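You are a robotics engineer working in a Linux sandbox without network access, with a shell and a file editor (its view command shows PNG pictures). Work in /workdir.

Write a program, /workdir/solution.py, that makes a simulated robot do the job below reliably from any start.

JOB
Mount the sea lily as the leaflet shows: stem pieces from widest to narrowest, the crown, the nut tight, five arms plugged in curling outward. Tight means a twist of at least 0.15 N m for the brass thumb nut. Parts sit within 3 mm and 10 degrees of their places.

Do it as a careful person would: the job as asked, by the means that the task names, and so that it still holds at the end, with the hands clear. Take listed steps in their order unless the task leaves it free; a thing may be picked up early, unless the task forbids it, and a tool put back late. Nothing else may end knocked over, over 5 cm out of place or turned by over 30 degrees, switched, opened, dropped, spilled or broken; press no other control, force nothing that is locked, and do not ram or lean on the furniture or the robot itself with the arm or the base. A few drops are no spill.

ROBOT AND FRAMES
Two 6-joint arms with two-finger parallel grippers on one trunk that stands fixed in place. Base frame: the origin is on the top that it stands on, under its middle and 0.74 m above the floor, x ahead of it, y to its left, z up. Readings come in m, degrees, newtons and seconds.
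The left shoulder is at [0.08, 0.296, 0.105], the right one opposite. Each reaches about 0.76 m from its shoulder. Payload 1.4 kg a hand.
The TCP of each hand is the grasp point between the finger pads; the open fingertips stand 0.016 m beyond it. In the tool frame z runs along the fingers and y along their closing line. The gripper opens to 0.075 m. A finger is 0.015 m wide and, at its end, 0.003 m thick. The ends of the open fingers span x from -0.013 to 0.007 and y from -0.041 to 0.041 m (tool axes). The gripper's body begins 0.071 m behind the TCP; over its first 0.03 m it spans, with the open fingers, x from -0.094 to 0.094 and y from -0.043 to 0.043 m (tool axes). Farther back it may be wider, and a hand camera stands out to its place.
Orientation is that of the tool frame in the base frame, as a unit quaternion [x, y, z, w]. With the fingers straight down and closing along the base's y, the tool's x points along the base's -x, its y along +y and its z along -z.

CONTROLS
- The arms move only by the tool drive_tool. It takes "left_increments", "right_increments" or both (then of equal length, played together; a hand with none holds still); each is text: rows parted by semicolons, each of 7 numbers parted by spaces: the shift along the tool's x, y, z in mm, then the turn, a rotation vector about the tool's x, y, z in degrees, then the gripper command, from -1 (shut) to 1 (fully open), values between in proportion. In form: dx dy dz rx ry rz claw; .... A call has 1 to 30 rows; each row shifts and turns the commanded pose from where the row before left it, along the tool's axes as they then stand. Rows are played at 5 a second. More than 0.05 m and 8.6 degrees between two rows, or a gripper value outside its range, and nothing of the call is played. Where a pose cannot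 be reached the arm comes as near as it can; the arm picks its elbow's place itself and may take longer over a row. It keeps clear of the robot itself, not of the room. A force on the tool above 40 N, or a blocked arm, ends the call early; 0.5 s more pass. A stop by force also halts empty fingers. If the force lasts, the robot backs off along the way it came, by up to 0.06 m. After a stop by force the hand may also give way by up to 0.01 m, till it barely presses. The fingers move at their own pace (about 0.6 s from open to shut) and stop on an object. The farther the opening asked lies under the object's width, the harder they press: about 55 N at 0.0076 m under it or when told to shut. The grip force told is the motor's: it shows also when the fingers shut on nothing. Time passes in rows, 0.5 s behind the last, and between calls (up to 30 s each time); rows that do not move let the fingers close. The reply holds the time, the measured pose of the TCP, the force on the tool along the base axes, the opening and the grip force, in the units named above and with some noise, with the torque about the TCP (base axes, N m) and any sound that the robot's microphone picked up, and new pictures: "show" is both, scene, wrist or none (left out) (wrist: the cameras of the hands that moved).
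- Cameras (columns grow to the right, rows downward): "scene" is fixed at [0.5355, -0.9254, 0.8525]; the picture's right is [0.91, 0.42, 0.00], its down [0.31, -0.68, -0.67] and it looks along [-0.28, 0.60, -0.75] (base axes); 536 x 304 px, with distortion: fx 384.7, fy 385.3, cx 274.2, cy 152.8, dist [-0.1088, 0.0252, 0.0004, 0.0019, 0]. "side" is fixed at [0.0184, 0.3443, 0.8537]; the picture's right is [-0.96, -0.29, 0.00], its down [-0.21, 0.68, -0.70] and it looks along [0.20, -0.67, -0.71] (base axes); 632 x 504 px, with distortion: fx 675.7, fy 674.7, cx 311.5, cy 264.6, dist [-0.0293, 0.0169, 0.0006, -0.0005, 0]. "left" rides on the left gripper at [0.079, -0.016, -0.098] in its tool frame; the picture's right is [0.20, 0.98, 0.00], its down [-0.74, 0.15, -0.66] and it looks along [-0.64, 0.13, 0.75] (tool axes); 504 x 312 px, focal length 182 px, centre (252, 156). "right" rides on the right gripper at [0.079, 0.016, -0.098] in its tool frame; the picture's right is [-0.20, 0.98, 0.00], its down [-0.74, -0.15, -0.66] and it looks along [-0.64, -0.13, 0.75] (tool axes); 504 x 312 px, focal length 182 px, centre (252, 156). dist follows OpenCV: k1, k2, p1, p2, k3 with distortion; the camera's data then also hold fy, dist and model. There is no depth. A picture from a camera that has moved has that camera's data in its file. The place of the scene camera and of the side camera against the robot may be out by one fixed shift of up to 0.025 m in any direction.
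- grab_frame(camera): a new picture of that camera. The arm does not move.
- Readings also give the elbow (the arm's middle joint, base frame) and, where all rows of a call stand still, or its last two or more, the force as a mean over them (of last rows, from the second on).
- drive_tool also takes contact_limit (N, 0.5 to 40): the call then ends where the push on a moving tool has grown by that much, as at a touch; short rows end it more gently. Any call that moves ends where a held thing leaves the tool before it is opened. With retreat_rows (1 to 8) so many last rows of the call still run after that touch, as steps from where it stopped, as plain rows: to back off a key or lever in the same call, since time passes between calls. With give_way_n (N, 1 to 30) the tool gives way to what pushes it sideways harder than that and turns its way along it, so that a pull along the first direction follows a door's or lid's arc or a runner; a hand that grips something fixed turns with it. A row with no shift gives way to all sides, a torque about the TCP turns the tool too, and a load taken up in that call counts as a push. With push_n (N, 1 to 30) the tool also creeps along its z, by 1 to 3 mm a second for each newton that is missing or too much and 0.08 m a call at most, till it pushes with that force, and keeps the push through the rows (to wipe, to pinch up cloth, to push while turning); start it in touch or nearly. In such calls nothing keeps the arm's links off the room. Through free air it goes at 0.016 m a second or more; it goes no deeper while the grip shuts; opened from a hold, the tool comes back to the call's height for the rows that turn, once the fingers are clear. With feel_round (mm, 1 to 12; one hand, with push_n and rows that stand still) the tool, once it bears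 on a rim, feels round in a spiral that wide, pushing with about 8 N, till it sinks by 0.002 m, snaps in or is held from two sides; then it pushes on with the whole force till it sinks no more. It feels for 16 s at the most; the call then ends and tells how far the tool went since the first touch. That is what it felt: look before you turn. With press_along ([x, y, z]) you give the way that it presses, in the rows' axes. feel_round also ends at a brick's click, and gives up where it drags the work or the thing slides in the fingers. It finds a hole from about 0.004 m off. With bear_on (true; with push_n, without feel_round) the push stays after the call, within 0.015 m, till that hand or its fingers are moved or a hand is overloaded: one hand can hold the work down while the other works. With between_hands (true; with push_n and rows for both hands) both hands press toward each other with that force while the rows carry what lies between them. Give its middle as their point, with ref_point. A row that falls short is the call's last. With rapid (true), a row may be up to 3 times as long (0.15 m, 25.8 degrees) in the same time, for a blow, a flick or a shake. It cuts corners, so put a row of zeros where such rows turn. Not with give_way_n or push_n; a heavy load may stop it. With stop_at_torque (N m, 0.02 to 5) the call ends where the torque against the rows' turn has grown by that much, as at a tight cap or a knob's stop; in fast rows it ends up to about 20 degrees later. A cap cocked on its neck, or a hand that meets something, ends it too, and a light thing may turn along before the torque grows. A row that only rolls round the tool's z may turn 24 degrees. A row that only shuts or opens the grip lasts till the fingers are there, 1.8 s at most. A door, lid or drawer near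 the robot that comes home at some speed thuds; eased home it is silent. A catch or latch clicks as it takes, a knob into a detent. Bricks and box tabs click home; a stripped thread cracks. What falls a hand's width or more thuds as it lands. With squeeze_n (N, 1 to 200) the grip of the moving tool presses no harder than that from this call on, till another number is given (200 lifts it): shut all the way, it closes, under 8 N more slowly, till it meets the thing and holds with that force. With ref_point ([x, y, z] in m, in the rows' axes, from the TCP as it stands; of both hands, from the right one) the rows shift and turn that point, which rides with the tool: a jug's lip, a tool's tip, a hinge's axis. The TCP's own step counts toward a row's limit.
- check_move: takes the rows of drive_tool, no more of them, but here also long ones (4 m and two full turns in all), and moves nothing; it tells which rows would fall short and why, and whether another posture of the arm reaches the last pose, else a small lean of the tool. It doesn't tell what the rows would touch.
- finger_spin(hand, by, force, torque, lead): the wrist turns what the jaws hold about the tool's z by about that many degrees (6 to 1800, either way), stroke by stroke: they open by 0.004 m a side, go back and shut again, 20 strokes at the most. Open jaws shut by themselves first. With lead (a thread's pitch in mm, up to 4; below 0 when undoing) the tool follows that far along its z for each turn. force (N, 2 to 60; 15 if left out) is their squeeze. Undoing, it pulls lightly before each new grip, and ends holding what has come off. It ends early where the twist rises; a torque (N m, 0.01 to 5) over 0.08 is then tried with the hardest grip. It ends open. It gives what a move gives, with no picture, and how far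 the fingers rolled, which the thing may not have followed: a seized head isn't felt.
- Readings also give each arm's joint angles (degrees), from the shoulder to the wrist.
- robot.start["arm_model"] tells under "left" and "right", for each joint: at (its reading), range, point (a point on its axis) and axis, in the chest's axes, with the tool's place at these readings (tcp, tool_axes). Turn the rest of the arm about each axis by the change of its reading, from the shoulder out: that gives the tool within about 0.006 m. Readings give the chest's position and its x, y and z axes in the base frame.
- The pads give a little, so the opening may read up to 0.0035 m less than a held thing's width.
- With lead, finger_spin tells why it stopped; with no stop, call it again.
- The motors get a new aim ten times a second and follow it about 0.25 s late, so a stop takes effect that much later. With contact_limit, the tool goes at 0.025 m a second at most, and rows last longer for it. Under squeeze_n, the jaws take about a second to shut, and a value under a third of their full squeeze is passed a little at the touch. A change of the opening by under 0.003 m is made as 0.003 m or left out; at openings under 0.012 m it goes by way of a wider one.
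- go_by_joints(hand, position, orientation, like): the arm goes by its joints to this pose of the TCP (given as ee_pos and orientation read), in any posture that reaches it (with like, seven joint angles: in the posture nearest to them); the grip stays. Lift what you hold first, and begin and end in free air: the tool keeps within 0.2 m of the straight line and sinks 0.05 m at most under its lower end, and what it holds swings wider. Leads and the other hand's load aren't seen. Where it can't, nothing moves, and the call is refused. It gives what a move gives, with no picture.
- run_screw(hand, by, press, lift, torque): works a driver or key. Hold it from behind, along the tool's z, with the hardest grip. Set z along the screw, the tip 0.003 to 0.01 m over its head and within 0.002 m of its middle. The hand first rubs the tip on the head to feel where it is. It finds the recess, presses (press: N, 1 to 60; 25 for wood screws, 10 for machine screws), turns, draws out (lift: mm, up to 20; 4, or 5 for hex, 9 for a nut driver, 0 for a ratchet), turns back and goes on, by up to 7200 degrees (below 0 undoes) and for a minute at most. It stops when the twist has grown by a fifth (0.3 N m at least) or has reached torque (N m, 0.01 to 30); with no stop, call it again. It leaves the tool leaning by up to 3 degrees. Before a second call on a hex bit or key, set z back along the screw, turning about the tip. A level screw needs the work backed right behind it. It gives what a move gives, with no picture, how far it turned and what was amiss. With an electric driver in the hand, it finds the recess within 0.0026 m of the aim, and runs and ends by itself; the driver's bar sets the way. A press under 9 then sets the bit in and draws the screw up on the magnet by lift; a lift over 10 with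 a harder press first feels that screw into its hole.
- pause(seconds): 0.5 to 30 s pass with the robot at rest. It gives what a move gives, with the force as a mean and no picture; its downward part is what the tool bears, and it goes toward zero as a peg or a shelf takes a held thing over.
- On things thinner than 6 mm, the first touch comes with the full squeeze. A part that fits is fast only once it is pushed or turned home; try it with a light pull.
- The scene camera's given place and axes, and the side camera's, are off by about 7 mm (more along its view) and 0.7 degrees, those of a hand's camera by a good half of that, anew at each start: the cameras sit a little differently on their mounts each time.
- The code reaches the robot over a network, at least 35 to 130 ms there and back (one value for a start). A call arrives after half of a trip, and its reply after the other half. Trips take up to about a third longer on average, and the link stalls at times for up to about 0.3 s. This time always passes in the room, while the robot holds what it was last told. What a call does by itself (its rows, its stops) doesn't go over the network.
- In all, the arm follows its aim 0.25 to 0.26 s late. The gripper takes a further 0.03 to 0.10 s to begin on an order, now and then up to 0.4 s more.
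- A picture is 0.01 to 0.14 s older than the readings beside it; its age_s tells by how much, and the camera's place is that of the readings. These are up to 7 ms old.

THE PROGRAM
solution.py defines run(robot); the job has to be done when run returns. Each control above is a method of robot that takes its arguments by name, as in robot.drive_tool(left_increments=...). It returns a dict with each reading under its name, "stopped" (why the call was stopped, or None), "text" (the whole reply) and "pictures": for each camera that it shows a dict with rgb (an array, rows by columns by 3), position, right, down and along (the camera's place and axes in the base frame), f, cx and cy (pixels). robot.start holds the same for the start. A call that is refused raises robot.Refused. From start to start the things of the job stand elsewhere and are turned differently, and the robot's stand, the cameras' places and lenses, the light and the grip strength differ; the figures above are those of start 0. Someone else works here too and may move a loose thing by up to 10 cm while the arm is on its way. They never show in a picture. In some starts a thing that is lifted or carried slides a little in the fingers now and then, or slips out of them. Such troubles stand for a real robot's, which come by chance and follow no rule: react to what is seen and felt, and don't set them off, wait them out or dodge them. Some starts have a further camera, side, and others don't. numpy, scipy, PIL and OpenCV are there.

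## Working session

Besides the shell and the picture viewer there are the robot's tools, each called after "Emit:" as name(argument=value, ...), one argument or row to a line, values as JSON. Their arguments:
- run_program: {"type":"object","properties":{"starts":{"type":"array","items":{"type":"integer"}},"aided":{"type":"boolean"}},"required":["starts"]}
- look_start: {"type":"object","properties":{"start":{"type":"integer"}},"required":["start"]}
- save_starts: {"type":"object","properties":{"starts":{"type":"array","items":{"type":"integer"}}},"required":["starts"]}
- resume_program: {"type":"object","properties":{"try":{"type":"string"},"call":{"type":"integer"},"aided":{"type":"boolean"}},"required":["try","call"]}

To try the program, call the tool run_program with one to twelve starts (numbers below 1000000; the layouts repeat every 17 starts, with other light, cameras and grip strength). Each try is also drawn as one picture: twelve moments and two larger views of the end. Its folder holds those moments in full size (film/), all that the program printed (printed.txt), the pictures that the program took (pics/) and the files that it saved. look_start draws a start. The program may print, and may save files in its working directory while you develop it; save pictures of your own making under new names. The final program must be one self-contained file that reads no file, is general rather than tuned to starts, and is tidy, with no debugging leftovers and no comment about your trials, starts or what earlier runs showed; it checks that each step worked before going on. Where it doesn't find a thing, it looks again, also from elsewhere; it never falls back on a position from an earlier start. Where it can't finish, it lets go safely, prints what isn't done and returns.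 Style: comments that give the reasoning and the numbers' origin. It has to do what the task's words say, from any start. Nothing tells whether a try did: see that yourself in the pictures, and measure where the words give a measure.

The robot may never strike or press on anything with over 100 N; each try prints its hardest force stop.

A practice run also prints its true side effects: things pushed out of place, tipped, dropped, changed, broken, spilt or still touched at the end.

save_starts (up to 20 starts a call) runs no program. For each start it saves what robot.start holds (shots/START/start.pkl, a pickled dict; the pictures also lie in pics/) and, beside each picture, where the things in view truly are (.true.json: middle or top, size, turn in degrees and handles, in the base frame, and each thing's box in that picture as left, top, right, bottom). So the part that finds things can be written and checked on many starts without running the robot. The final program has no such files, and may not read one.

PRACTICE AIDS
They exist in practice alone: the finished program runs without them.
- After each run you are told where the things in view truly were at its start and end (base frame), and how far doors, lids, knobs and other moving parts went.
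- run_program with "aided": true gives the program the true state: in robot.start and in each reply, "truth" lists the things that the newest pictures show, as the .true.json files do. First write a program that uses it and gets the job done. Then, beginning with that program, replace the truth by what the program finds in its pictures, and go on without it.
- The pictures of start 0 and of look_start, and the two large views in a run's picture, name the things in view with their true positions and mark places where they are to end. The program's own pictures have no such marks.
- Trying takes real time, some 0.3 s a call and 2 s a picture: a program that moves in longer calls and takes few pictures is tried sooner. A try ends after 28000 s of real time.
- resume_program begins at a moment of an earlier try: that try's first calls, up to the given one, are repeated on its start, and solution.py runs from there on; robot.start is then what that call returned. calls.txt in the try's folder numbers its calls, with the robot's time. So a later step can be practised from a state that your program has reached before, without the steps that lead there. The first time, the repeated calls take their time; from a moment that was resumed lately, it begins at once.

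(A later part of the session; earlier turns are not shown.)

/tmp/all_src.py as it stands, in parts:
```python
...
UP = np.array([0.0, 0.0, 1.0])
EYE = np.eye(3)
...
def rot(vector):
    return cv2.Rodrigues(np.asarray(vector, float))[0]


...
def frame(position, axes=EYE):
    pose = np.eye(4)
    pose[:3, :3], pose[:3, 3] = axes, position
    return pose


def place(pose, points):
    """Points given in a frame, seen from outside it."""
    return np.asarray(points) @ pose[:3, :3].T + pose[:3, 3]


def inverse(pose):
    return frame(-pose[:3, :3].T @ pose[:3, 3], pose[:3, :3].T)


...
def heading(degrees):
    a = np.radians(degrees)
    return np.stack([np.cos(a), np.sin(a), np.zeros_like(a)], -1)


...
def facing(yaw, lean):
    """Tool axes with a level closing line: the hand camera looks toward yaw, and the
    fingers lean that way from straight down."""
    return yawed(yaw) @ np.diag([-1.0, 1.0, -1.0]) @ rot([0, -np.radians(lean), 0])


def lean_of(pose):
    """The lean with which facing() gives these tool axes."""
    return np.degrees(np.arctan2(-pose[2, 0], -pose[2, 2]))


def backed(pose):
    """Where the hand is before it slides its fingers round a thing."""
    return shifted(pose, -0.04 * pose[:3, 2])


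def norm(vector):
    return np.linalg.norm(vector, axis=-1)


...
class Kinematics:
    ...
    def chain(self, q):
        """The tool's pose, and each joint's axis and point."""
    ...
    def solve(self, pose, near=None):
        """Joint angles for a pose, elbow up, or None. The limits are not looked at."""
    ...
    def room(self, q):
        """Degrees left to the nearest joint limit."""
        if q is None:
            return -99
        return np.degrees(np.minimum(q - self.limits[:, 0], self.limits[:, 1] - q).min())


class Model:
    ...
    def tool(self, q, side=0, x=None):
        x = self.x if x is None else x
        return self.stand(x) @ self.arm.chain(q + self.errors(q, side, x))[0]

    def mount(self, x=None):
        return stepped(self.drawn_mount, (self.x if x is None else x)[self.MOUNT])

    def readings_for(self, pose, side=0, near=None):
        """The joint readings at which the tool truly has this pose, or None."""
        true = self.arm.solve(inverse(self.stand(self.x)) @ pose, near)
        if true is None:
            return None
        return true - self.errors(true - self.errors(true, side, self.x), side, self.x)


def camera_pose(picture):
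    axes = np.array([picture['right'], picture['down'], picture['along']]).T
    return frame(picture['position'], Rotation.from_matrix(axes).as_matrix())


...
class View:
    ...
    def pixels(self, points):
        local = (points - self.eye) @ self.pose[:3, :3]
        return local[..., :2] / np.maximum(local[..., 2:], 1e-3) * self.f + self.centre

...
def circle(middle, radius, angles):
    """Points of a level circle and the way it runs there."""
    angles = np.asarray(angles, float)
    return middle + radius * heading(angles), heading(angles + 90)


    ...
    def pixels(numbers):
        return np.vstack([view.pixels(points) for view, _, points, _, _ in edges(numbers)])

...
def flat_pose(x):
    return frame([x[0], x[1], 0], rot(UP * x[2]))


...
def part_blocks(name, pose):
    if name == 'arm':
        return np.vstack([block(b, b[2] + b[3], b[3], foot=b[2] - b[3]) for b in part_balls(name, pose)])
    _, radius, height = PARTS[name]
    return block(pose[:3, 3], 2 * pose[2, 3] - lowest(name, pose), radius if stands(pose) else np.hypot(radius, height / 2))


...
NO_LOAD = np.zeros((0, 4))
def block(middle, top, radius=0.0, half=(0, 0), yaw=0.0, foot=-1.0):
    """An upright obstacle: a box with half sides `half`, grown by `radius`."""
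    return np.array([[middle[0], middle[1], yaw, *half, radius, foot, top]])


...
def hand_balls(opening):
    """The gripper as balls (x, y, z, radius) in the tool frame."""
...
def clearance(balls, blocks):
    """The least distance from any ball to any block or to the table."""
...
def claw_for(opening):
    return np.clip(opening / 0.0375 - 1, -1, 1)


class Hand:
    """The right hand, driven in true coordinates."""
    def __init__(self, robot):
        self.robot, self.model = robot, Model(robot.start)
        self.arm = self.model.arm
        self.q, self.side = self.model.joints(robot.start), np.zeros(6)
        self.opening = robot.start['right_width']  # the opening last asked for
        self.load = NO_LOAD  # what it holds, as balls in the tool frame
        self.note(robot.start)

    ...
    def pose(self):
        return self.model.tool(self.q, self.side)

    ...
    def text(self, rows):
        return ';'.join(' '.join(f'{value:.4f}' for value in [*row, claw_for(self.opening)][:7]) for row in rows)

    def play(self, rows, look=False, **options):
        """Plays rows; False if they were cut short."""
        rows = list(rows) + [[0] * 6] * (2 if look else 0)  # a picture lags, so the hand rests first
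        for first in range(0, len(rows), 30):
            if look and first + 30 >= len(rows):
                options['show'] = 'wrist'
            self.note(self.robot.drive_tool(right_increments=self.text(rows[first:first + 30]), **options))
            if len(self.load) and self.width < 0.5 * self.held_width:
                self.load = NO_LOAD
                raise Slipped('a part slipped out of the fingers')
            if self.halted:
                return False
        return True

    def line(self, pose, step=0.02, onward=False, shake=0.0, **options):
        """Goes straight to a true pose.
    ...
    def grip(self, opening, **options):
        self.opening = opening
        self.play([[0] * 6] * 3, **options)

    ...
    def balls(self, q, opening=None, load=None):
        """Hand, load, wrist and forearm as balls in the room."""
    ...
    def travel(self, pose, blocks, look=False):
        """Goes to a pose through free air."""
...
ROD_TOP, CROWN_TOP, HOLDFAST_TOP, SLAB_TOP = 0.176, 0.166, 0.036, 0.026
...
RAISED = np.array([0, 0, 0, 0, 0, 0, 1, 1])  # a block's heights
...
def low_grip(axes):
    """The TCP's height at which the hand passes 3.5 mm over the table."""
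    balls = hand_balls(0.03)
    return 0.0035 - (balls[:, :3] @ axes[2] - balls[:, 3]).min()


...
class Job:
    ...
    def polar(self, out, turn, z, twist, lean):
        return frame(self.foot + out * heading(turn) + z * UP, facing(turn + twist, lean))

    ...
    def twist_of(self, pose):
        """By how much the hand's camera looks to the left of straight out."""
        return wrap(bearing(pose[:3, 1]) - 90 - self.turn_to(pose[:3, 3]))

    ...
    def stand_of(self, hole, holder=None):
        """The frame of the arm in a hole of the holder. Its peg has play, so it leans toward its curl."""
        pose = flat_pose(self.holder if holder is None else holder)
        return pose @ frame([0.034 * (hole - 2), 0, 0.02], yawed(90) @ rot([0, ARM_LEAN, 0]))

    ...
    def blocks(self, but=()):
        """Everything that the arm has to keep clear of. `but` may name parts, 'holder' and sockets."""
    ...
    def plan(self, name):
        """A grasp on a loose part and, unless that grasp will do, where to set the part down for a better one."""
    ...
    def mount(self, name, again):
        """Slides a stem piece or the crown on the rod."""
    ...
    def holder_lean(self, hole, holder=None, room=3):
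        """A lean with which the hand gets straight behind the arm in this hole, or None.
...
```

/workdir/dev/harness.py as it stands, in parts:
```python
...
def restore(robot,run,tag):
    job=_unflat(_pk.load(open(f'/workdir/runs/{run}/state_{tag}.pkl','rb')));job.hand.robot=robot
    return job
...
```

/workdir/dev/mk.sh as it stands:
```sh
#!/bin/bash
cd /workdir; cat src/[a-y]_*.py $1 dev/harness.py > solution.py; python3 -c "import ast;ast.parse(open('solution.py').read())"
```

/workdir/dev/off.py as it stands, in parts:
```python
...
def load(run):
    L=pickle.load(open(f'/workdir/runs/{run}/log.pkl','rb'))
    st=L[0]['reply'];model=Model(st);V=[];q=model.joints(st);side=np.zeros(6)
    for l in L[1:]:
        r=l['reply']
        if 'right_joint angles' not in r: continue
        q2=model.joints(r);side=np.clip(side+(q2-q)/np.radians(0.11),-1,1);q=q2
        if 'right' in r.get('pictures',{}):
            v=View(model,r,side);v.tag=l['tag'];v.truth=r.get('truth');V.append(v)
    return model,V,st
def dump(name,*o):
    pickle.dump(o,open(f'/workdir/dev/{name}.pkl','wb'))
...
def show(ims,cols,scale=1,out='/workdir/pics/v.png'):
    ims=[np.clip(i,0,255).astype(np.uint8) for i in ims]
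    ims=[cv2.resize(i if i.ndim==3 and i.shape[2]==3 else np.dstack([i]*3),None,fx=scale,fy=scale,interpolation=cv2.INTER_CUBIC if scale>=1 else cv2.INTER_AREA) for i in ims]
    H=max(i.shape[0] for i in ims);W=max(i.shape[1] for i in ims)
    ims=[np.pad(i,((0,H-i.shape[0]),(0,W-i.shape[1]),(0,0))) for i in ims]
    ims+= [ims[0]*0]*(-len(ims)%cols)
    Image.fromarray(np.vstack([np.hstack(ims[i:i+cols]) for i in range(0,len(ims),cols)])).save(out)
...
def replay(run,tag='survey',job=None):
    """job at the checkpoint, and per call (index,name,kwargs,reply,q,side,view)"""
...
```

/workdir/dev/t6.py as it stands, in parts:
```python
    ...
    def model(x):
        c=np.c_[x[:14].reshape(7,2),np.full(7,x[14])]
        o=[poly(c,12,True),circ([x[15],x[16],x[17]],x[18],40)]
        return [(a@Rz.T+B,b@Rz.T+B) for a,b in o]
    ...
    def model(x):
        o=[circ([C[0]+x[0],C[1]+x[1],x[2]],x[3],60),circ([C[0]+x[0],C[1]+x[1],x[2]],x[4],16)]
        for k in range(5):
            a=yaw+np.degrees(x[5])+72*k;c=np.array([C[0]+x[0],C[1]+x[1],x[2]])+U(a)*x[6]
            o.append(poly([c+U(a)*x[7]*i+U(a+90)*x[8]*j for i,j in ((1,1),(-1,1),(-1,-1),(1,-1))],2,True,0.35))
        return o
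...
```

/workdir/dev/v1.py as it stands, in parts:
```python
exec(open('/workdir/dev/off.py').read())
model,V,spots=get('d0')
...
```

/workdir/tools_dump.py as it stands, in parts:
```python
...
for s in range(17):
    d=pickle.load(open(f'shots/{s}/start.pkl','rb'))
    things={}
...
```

```bash
cd /workdir && cat > /tmp/a.py <<'EOF'
exec(open('/workdir/dev/off.py').read())
job,L=replay('030_start8');hand=job.hand
LL=pickle.load(open('runs/030_start8/log.pkl','rb'))
q=L[15]['q'];P=hand.arm.chain(q)[0];tip=job.rod+ROD_TOP*UP
for row in LL[38][1]['right_increments'].split(';'):
    v=np.array(row.split(),float);P=P@frame(v[:3]/1000,rot(np.radians(v[3:6])));q=hand.arm.solve(P,q)
    T=hand.model.tool(q);print(T[:3,3]*1000,'%.0f %.0f'%(job.twist_of(T),lean_of(T)),place(inverse(T),tip)*1000,'%.0f'%(1000*clearance(hand.balls(q),job.blocks())))
print('end',place(inverse(L[38]['pose']),tip)*1000)
EOF
python3 /tmp/a.py; ls runs/030_start8/film runs/030_start8/pics | head -20
```

```text
[ 423.97 -397.62  225.38] -15 28 [173.36  66.37 -35.67] 98
[ 408.53 -393.56  230.26] -14 28 [160.92  73.7  -22.6 ] 100
[ 385.13 -387.39  236.17] -12 28 [140.77  83.57  -4.27] 106
[ 361.57 -381.15  240.38] -10 27 [119.    91.98  12.46] 115
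[ 337.97 -374.87  242.86] -9 27 [95.86 98.86 27.47] 106
[ 314.49 -368.57  243.63] -7 26 [ 71.58 104.14  40.69] 94
[ 291.24 -362.3   242.7 ] -5 26 [ 46.41 107.79  52.05] 86
[ 268.37 -356.08  240.09] -3 26 [ 20.59 109.79  61.49] 84
[ 246.01 -349.94  235.84] -2 25 [ -5.62 110.16  68.98] 87
[ 231.44 -345.91  232.12] -1 25 [-23.18 109.52  72.87] 91
[ 224.28 -343.91  230.  ] -0 25 [-31.97 108.94  74.49] 93
[ 225.75 -340.71  222.67] -1 24 [-35.63 105.11  67.59] 87
[ 227.87 -334.08  207.89] -3 22 [-43.06  97.79  53.39] 77
[ 228.93 -323.76  185.56] -7 19 [-54.46  87.7   31.15] 63
[ 227.39 -313.23  163.19] -10 15 [-66.    78.66   7.91] 47
[ 223.2  -302.8   140.97] -14 12 [-77.55  70.64 -16.22] 31
[ 216.39 -292.78  119.07] -18 9 [-88.99  63.59 -41.1 ] 19
[ 207.01 -283.48   97.69] -21 6 [-100.21   57.47  -66.59] 20
[ 195.16 -275.19   77.  ] -26 3 [-111.11   52.2   -92.55] 16
[ 185.99 -270.37   63.68] -28 1 [-118.15   49.12 -110.04] 14
[ 181.04 -268.19   57.18] -30 0 [-121.6    47.7  -118.82] 14
[ 181.04 -268.19   57.18] -30 0 [-121.6    47.7  -118.82] 14
[ 181.04 -268.19   57.18] -30 0 [-121.6    47.7  -118.82] 14
end [-89.69  32.46 -58.3 ]
runs/030_start8/film:
00_0s.png
01_61s.png
02_96s.png
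03_153s.png
04_244s.png
05_384s.png
06_531s.png
07_737s.png
08_916s.png
09_1135s.png
10_1326s.png
11_1622s.png

runs/030_start8/pics:
000_left.json
000_left.png
000_right.json
000_right.png
000_scene.json
```

```bash
cd /workdir && python3 -c "
import cv2,numpy as np
a=cv2.imread('runs/030_start8/film/01_61s.png');print(a.shape)
b=cv2.imread('runs/030_start8/img_38_right.png')
h,w=a.shape[:2]
c=cv2.resize(a[:int(h*.75),int(w*.28):int(w*.72)],None,fx=600/(h*.75),fy=600/(h*.75),interpolation=cv2.INTER_CUBIC)
c=(255*(c/255.)**0.6).astype(np.uint8)
b=cv2.resize(b[:,90:430],None,fx=c.shape[0]/312,fy=c.shape[0]/312,interpolation=cv2.INTER_CUBIC);b=(255*(b/255.)**0.6).astype(np.uint8)
cv2.imwrite('pics/v.png',np.hstack([c,b[:c.shape[0]]]))"
```

```text
(400, 640, 3)
```

View /workdir/pics/v.png

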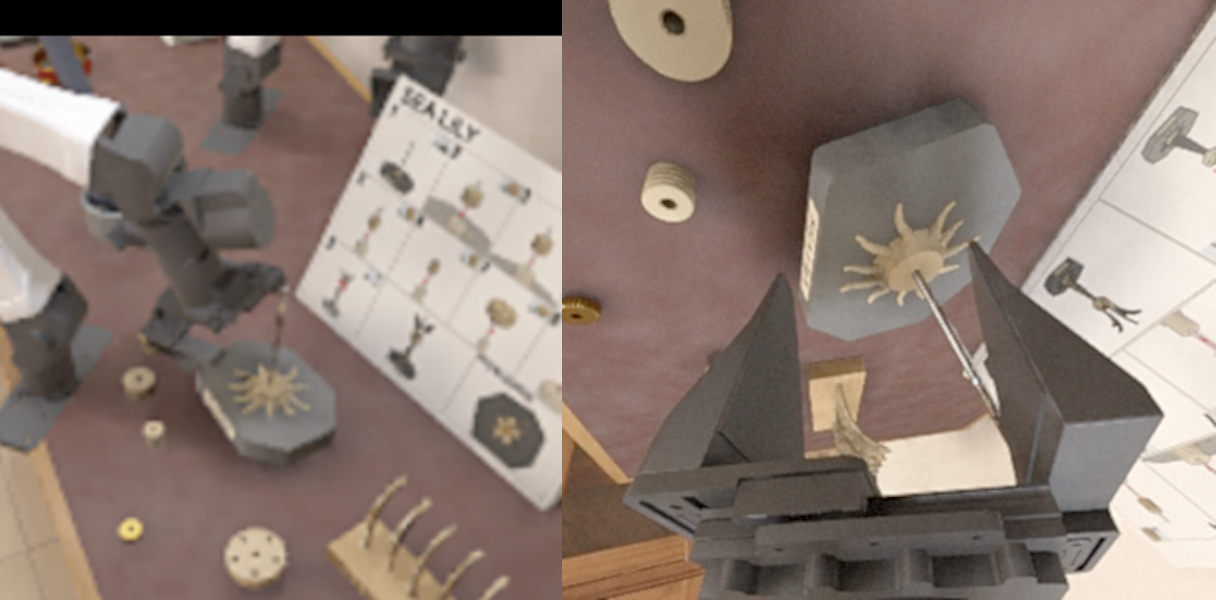

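```bash
cd /workdir && cat > /tmp/a.py <<'EOF'
exec(open('/workdir/dev/off.py').read())
job,L=replay('030_start8');hand=job.hand
ims=[]
for i in (11,605):
    v=L[i]['v'];w=L[i]['r']['right_width'];print(w)
    im=cv2.resize((255*(v.rgb/255)**0.5)[100:,100:440],None,fx=3,fy=3,interpolation=cv2.INTER_CUBIC).clip(0,255).astype(np.uint8)
    for x in range(120,440,20):
        cv2.line(im,((x-100)*3+1,0),((x-100)*3+1,8),(255,0,0));cv2.putText(im,str(x),((x-100)*3-12,20),0,0.4,(255,0,0))
    for y in range(120,312,20):
        cv2.line(im,(0,(y-100)*3+1),(8,(y-100)*3+1),(255,0,0));cv2.putText(im,str(y),(10,(y-100)*3+5),0,0.4,(255,0,0))
    for b in hand_balls(round(w,3))[2:]:
        c=place(v.tool,b[:3]);p=v.pixels(c);r=b[3]/((c-v.eye)@v.pose[:3,2])*v.f
        if b[1]>0 and b[2]>-0.07: cv2.circle(im,(int((p[0]-100)*3+1),int((p[1]-100)*3+1)),int(r*3),(0,255,0))
    ims.append(im)
show(ims,1)
EOF
python3 /tmp/a.py
```

```text
0.0751
0.0201
```

View /workdir/pics/v.png

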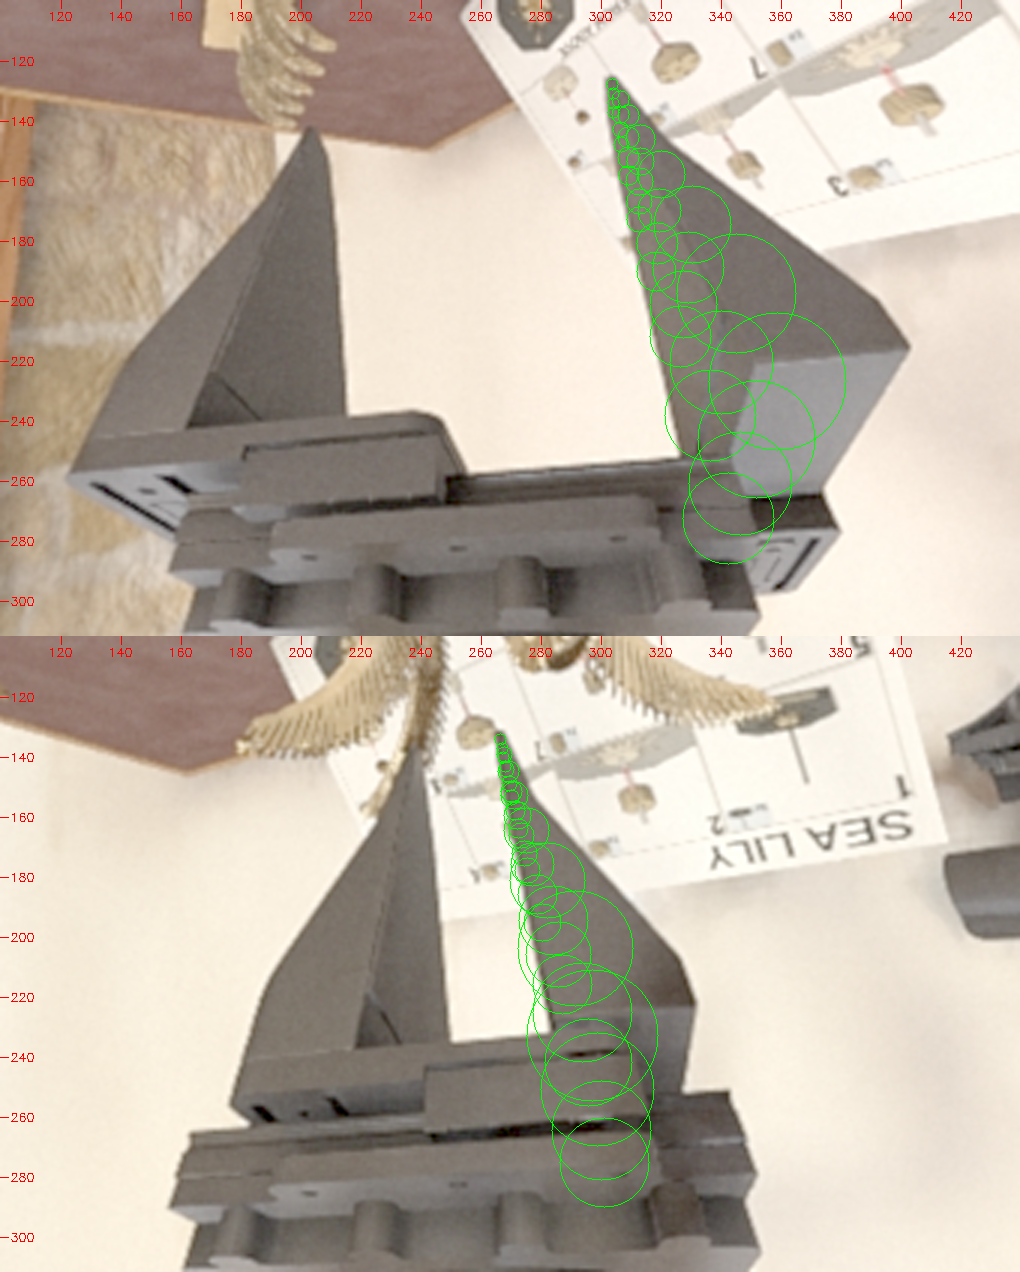

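```bash
cd /workdir && cat > /tmp/a.py <<'EOF'
exec(open('/workdir/dev/off.py').read())
job,L=replay('030_start8');hand=job.hand
v=L[11]['v'];M=hand.model.mount()
def ray(p):
    r=M[:3,:3]@np.r_[(np.array(p)-v.centre)/v.f,1];return r/norm(r)
def tri(a,b,s):
    e1=M[:3,3]-[0,s*0.03755,0];e2=M[:3,3]-[0,s*0.01005,0]
    A=[EYE-np.outer(r,r) for r in (ray(a),ray(b))]
    p=np.linalg.solve(A[0]+A[1],A[0]@e1+A[1]@e2);return p*1000,norm(A[0]@(p-e1))*1000
for n,a,b,s in [('tip',(303,125),(266,131),1),('shoulder',(392,200),(327,208),1),('root',(402.5,215.5),(331,221.5),1),('r2',(374,264),(316,260),1),
  ('shoulder',(140,222),(189,214),-1),('root',(123,257),(176,256),-1),('inner',(162,241),(218.5,236),-1),('rack',(180.5,250),(241,245),-1),('notch',(171,223),(222,218),-1),('notch2',(187,240),(232,235),-1)]:
    print(n,*tri(a,b,s))
for p,y in [((215,238),-0.03755),((250,234),-0.01005),((326,252),0.03755),((211,190),-0.03755),((209,155),-0.03755)]:
    r=ray(p);print(p,(M[:3,3]+r*(y-M[1,3])/r[1])*1000)
import json
ims=[]
for s,cam in ((0,'side'),(3,'side'),(0,'scene'),(8,'side'),(11,'side'),(5,'scene')):
    st=pickle.load(open(f'shots/{s}/start.pkl','rb'));p=st['pictures'][cam]
    class R: start=dict(st,text='')
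    h=Hand(R);B=h.balls(h.q);C=camera_pose(p)
    K=np.array([[p['f'],0,p['cx']],[0,p['fy'],p['cy']],[0,0,1]]);loc=place(inverse(C),B[:,:3])
    px=cv2.projectPoints(loc,np.zeros(3),np.zeros(3),K,np.array(p['dist']))[0][:,0]
    c=px[:-13].mean(0);hh=int(0.16/loc[:,2].mean()*p['f']);k=200/hh
    im=cv2.resize(cv2.getRectSubPix((255*(p['rgb']/255)**0.55).astype(np.uint8),(2*hh,2*hh),tuple(map(float,c))),(400,400),interpolation=cv2.INTER_CUBIC)
    for q,b,l in zip(px,B,loc): cv2.circle(im,tuple(((q-c)*k+200).astype(int).tolist()),int(b[3]/l[2]*p['f']*k),(0,255,0))
    ims.append(im)
show(ims,3)
EOF
python3 /tmp/a.py
```

```text
tip [ 4.87  1.61 15.14] 0.14868784785787334
shoulder [  4.04  25.4  -53.83] 0.16208521498401748
root [  5.19  24.75 -61.45] 0.22653787596415328
r2 [-26.99  18.14 -66.57] 1.7718142177416771
shoulder [  7.5  -20.99 -51.58] 0.5505343244995464
root [  3.19 -24.53 -68.12] 0.749052892845867
inner [  6.73  -4.07 -63.3 ] 0.122222945938235
rack [  5.89   6.21 -67.75] 0.08976701507356616
notch [  4.24  -4.57 -53.03] 0.17680716978334274
notch2 [-15.84  -5.13 -52.54] 0.15442512355585328
(215, 238) [-44.63 -37.55 -39.07]
(250, 234) [-40.43 -10.05 -40.7 ]
(326, 252) [-44.73  37.55 -54.75]
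(211, 190) [-22.62 -37.55 -11.44]
(209, 155) [ -6.48 -37.55  12.02]
```

View /workdir/pics/v.png

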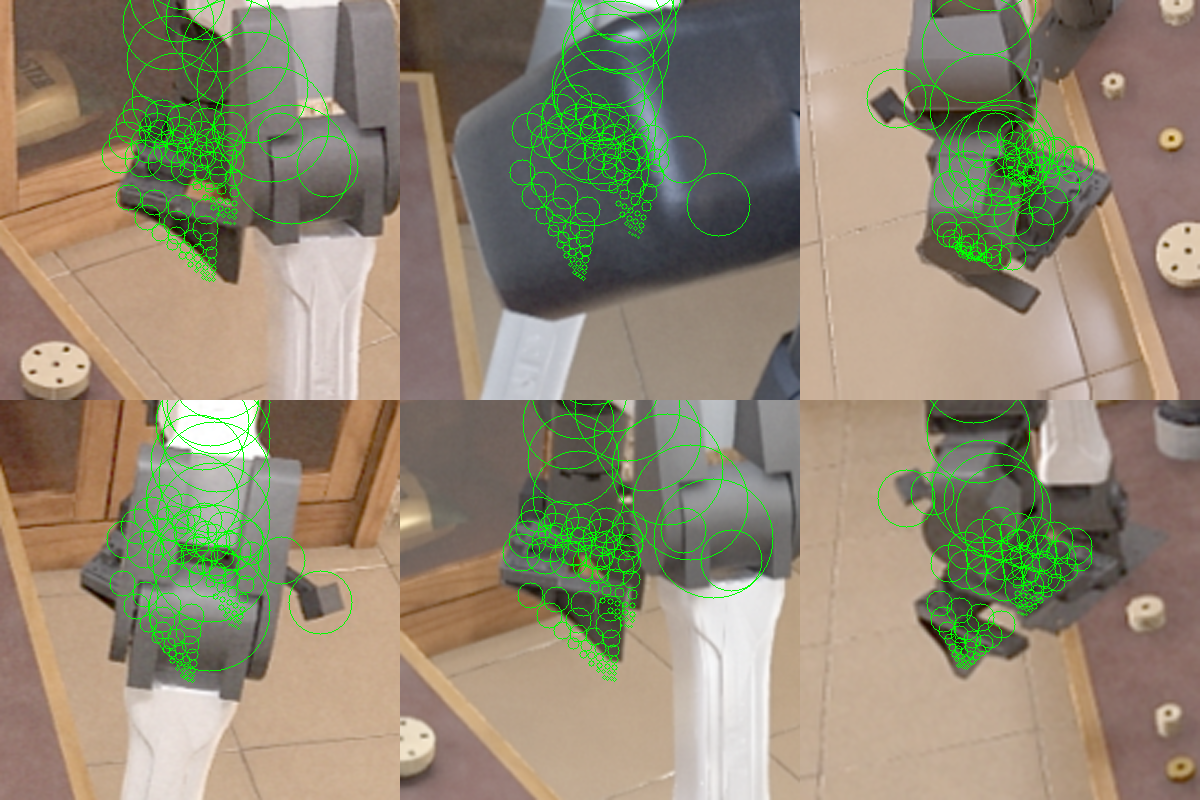

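```bash
cd /workdir && cat > /tmp/a.py <<'EOF'
exec(open('/workdir/dev/off.py').read())
import re
job=restore(None,'030_start16','survey');hand=job.hand
LL=pickle.load(open('runs/030_start16/log.pkl','rb'))
class R:
    i=15
    def check_move(s,**k):
        s.i+=1;s.last=(len(k['right_increments'].split(';')),LL[s.i][2]['text']);return LL[s.i][2]
hand.robot=R();name='widest stem piece';print(job.loose[name][:3,3],norm((job.loose[name][:3,3]-job.foot)[:2]))
f=job.fits
def fits(n,g,ask=True):
    i=hand.robot.i;r=f(n,g,ask)
    if ask:
        s=''
        if hand.robot.i>i:
            n,t=hand.robot.last;s=' '.join('%s/%d:%s%s'%(a,n,b[-4:],c) for a,b,c,d in re.findall(r"row (\d+): ([^;]*); short by ([\d.]+) m and ([\d.]+)",t))
        if lean_of(g)<-15: print('tw %.0f lean %.0f r %.0f z %.0f'%(job.twist_of(g),lean_of(g),1000*norm((g[:3,3]-job.foot)[:2]),g[2,3]*1000),r,s)
    return r
job.fits=fits
try: job.plan(name)
except Trouble as e: print(e)
EOF
python3 /tmp/a.py; cat > /tmp/b.py <<'EOF'
exec(open('/workdir/dev/off.py').read())
for run,tag in (('030_start5','trouble387'),('030_start14','trouble624')):
    self=job=restore(None,run,tag);hand=job.hand
    print(run,job.holder,job.base,[job.holder_lean(h) for h in range(5)])
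    start = flat_pose(self.holder);others = self.blocks(but=['holder'])
    swept = np.vstack([others, block(self.rod, SLAB_TOP, 0.088)])
    arms = np.vstack([others] + [part_blocks('arm', self.stand_of(hole)) for hole in self.waiting])
    outward = 180 * (start[:3, 0] @ (start[:3, 3] - self.foot) < 0)
    for along in (-0.05,-0.07,-0.083):
        for lean in (15,25,33,40):
            g=start @ frame(along * heading(outward) + low_grip(facing(0, lean)) * UP, facing(outward, lean))
            print(along,lean,'%.0f'%(g[2,3]*1000),[('%.0f'%hand.arm.room(q), None if q is None else '%.1f'%(1000*clearance(hand.balls(q,0.075,NO_LOAD)+[0,0,0.1,0],arms+0.1*RAISED))) for q in (hand.model.readings_for(g),hand.model.readings_for(backed(g)))])
EOF
python3 /tmp/b.py
```

```text
[ 0.12 -0.36  0.01] 0.08365366623305348
tw -30 lean -20 r 84 z 18 False 4/4:body0.043
tw -45 lean -20 r 84 z 18 False 4/4:body0.045
tw 45 lean -20 r 84 z 18 False 4/4:body0.039
tw -15 lean -20 r 84 z 18 False 4/4:body0.033
tw -60 lean -20 r 84 z 18 False 5/5:body0.051
tw 60 lean -20 r 84 z 18 False 4/4:body0.027
tw 0 lean -20 r 84 z 18 False 4/4:body0.035
tw -30 lean -30 r 84 z 18 False 
tw -45 lean -30 r 84 z 18 False 
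tw 45 lean -30 r 84 z 18 False 4/4:body0.027
tw -15 lean -30 r 84 z 18 False 4/4:body0.039
tw -60 lean -30 r 84 z 18 False 
tw 60 lean -30 r 84 z 18 False 5/5:body0.024
tw 0 lean -30 r 84 z 18 False 
tw -30 lean -40 r 84 z 17 False 
tw -45 lean -40 r 84 z 17 False 
tw 45 lean -40 r 84 z 17 False 
tw -15 lean -40 r 84 z 17 False 5/5:body0.042
tw -60 lean -40 r 84 z 17 False 
tw 60 lean -40 r 84 z 17 False 
tw 0 lean -40 r 84 z 17 False 
tw -33 lean -30 r 76 z 18 False 4/4:body0.048
tw -50 lean -30 r 78 z 18 False 
tw 50 lean -30 r 78 z 18 False 5/5:body0.035
tw -17 lean -30 r 75 z 18 False 4/4:body0.05
tw -66 lean -30 r 80 z 18 False 
tw 66 lean -30 r 80 z 18 False 5/5:body0.028
tw 0 lean -30 r 75 z 18 False 
tw -33 lean -40 r 76 z 17 False 
tw -50 lean -40 r 78 z 17 False 
tw 50 lean -40 r 78 z 17 False 
tw -17 lean -40 r 75 z 17 False 5/5:body0.051
tw -66 lean -40 r 80 z 17 False 
tw 66 lean -40 r 80 z 17 False 
tw 0 lean -40 r 75 z 17 False 
the widest stem piece is out of reach
030_start5 [ 0.66 -0.48 -0.27] [ 0.38 -0.36  5.02] [None, None, None, None, None]
-0.05 15 18 [('-99', None), ('-99', None)]
-0.05 25 18 [('-99', None), ('-99', None)]
-0.05 33 18 [('46', '-8.9'), ('44', '-7.0')]
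-0.05 40 17 [('62', '-6.6'), ('61', '-6.5')]
-0.07 15 18 [('-99', None), ('-99', None)]
-0.07 25 18 [('31', '-8.2'), ('28', '-5.6')]
-0.07 33 18 [('51', '-6.6'), ('49', '-4.8')]
-0.07 40 17 [('66', '-6.2'), ('64', '4.4')]
-0.083 15 18 [('-99', None), ('-99', None)]
-0.083 25 18 [('36', '-6.6'), ('32', '-3.3')]
-0.083 33 18 [('54', '-3.8'), ('51', '7.5')]
-0.083 40 17 [('68', '-9.6'), ('65', '17.2')]
030_start14 [ 0.59 -0.47 -0.22] [ 0.42 -0.34  5.76] [None, None, None, None, None]
-0.05 15 18 [('22', '-12.7'), ('15', '-8.2')]
-0.05 25 18 [('44', '-9.2'), ('40', '-4.3')]
-0.05 33 18 [('60', '-8.9'), ('56', '-7.0')]
-0.05 40 17 [('73', '-9.6'), ('70', '-6.5')]
-0.07 15 18 [('28', '-8.6'), ('22', '-6.6')]
-0.07 25 18 [('48', '-8.2'), ('43', '-5.6')]
-0.07 33 18 [('63', '-6.6'), ('58', '-4.8')]
-0.07 40 17 [('75', '-9.6'), ('71', '4.4')]
-0.083 15 18 [('31', '-7.7'), ('25', '-4.9')]
-0.083 25 18 [('50', '-6.6'), ('45', '-3.3')]
-0.083 33 18 [('64', '-3.8'), ('59', '7.5')]
-0.083 40 17 [('71', '-9.0'), ('67', '12.0')]
```

```bash
cd /workdir && cat > dev/x13.py <<'EOF'

def run(robot):
    import re,pickle
    job=Job(robot);hand=job.hand;arm=hand.arm
    hand.travel(job.polar(0.2,-35,0.15,0,0),job.blocks())
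    out=[]
    def least(turn,z,tw,lean,claw):
        poses=[job.polar(0.22,turn,0.12,tw,max(lean,0))]+[job.polar(r,turn,z,tw,lean)@frame([0,0,-0.013]) for r in (0.2,0.03)]
        rows=[[*r,claw_for(claw)] for r in hand.rows(poses)]
        t=robot.check_move(right_increments=hand.text(rows))['text']
        m=re.findall(r"row (\d): ([^;]*); short by ([\d.]+) m and ([\d.]+)",t)
        if not m: v=30
        elif m[0][0]!='3': v=-1
        else: v=30+1000*float(m[0][2])
        out.append((hand.opening,claw,turn,z,tw,lean,v,t))
        return ' %3.0f%s'%(v,'' if not m or 'body' in m[0][1] else '*')
    for opening in (0.075,0.0,0.042):
        hand.grip(opening)
        print('real',opening,[least(-40,0.014,-60,-20,c) for c in (0.075,0.042,0)],[least(10,0.014,-60,-20,c) for c in (0.075,0.042,0)])
    for opening,z,turns in ((0.042,0.014,(-55,-40,-25,-10,10,27,45,65)),(0.0,0.023,(-40,-10,27))):
      hand.grip(opening)
      for turn in turns:
          for tw in (-80,-60,-45,-30,-15,0,20,40,55,70,90):
            for lean in (-15,-28,-40):
                least(turn,z,tw,lean,opening)
    pickle.dump(out,open('grid.pkl','wb'))
EOF
dev/mk.sh dev/x13.py
```

```text
(no output)
```

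Emit:
run_program(
  starts=[16],
  aided=true,
)

```text
start 16: the program ran to its end; ended at 40 s after 387 calls; force stops 0; side effects: none; picture: runs/031_start16/film.png
truly, at the start (base frame, m): sea lily base middle [0.338, -0.31, 0.088], turned -39.0 degrees; widest stem piece middle [0.133, -0.359, 0.01], turned -73.0 degrees; wide stem piece middle [0.147, -0.102, 0.01], turned -48.0 degrees; middling stem piece middle [0.234, -0.23, 0.01], turned -38.0 degrees; narrow stem piece middle [0.166, -0.418, 0.01], turned -20.0 degrees; narrowest stem piece middle [0.245, -0.182, 0.01], turned -19.0 degrees; sea lily crown middle [0.372, -0.511, 0.015], turned -29.0 degrees; feathery arm middle [0.467, -0.41, 0.056], turned 42.0 degrees; feathery arm middle [0.489, -0.435, 0.056], turned 42.0 degrees; feathery arm middle [0.512, -0.46, 0.056], turned 42.0 degrees; feathery arm middle [0.535, -0.485, 0.056], turned 42.0 degrees; feathery arm middle [0.558, -0.511, 0.056], turned 42.0 degrees; brass thumb nut middle [0.258, -0.377, 0.006], turned -134.0 degrees; sea lily leaflet middle [0.483, -0.043, 0.133], turned -47.0 degrees; arm holder middle [0.499, -0.473, 0.011], turned -48.0 degrees
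truly, at the end (base frame, m): sea lily base middle [0.338, -0.31, 0.088], turned -39.0 degrees; widest stem piece middle [0.133, -0.359, 0.01], turned -73.0 degrees; wide stem piece middle [0.147, -0.102, 0.01], turned -48.0 degrees; middling stem piece middle [0.234, -0.23, 0.01], turned -38.0 degrees; narrow stem piece middle [0.166, -0.418, 0.01], turned -20.0 degrees; narrowest stem piece middle [0.245, -0.182, 0.01], turned -19.0 degrees; sea lily crown middle [0.372, -0.511, 0.015], turned -29.0 degrees; feathery arm middle [0.467, -0.41, 0.056], turned 42.0 degrees; feathery arm middle [0.489, -0.435, 0.056], turned 42.0 degrees; feathery arm middle [0.512, -0.46, 0.056], turned 42.0 degrees; feathery arm middle [0.535, -0.485, 0.056], turned 42.0 degrees; feathery arm middle [0.558, -0.511, 0.056], turned 42.0 degrees; brass thumb nut middle [0.258, -0.377, 0.006], turned -134.0 degrees; arm holder middle [0.499, -0.473, 0.011], turned -48.0 degrees; sea lily leaflet middle [0.483, -0.043, 0.133], turned -47.0 degrees
real 0.075 [' 124', ' 124', ' 124'] ['  88', '  88', '  88']
real 0.0 ['  81', '  81', '  81'] ['  71', '  71', '  71']
real 0.042 [' 107', ' 107', ' 107'] ['  82', '  82', '  82']
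```

```bash
cd /workdir && python3 -c "
import pickle,glob
o=pickle.load(open(sorted(glob.glob('runs/*_start16/grid.pkl'))[-1],'rb'))[18:]
print('            ',' '.join('%4d'%t for t in (-80,-60,-45,-30,-15,0,20,40,55,70,90)))
for i in range(0,len(o),33):
    for j in range(3): print('%.3f %3d %3d'%(o[i][0],o[i][2],o[i+j][5]),' '.join('%3.0f%s'%(r[6],' ' if 'body' in r[7].split('short by')[0] else '*') for r in o[i+j:i+33:3]))
"
```

```text
              -80  -60  -45  -30  -15    0   20   40   55   70   90
0.042 -55 -15 129  124  119  113  106  128  135  128  108   99  109 
0.042 -55 -28 130  120  114  107  101   99  104  109  105   97  100 
0.042 -55 -40 132  118  110  105   98   90   83   87   94   97   89 
0.042 -40 -15 116  106  102   97  105  128  134  127  107   99  108 
0.042 -40 -28 116  106   99   90   87  100  104  108  106   95   99 
0.042 -40 -40 119  105   96   86   79   76   82   87   94   94   90 
0.042 -25 -15 107   90   80   78  103  127  133  127  107  100  107 
0.042 -25 -28 101   87   79   71   86   99  104  107  105   94   99 
0.042 -25 -40 104   89   78   66   70   76   82   88   93   94   93 
0.042 -10 -15 106   90   74   76  103  127  133  127  107   99  105 
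0.042 -10 -28  93   67   59   70   87   99  104  108  103   93  101 
0.042 -10 -40  91   70   58   59   68   75   82   87   92   96   92 
0.042  10 -15 105   90   73   79  106  128  132  127  105   99  107 
0.042  10 -28  91   68   57   68   84   98  104  108  102   95  103 
0.042  10 -40  72   59   52   59   68   77   81   87   93   96  103 
0.042  27 -15 105   89   73   78  104  128  133  125  104   99  119 
0.042  27 -28  91   66   56   68   84   99  105  106  104   98  120 
0.042  27 -40  70   59   52   60   69   76   82   86   92   99  123 
0.042  45 -15 105   88   73   78  104  129  132  125  113  119  131 
0.042  45 -28  91   69   62   71   87  100  102  107  114  119  134 
0.042  45 -40  73   61   58   68   76   81   92  100  109  120  149 
0.042  65 -15 120  106   93   98  105  130  133  127  136  137   -1*
0.042  65 -28 116   98   90   96  103  106  114  125  129  175   -1*
0.042  65 -40 112   86   86   93   97  101  111  119  185   -1   -1*
0.000 -40 -15 101   82   71   74  101  123  130  123  106   90  100 
0.000 -40 -28  92   80   71   65   85   95  100  104  102   93   90 
0.000 -40 -40  94   79   72   63   64   75   82   83   92   92   89 
0.000 -10 -15 100   82   71   74   99  123  128  123  104   90   97 
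0.000 -10 -28  86   63   54   67   85   96  100  104  101   91   91 
0.000 -10 -40  68   49   47   56   65   74   82   83   90   93   91 
0.000  27 -15 101   80   70   73  101  123  129  121  101   90  100 
0.000  27 -28  85   62   54   64   82   97  101  102  102   93   96 
0.000  27 -40  62   49   49   56   65   76   80   83   90   91  106 
```

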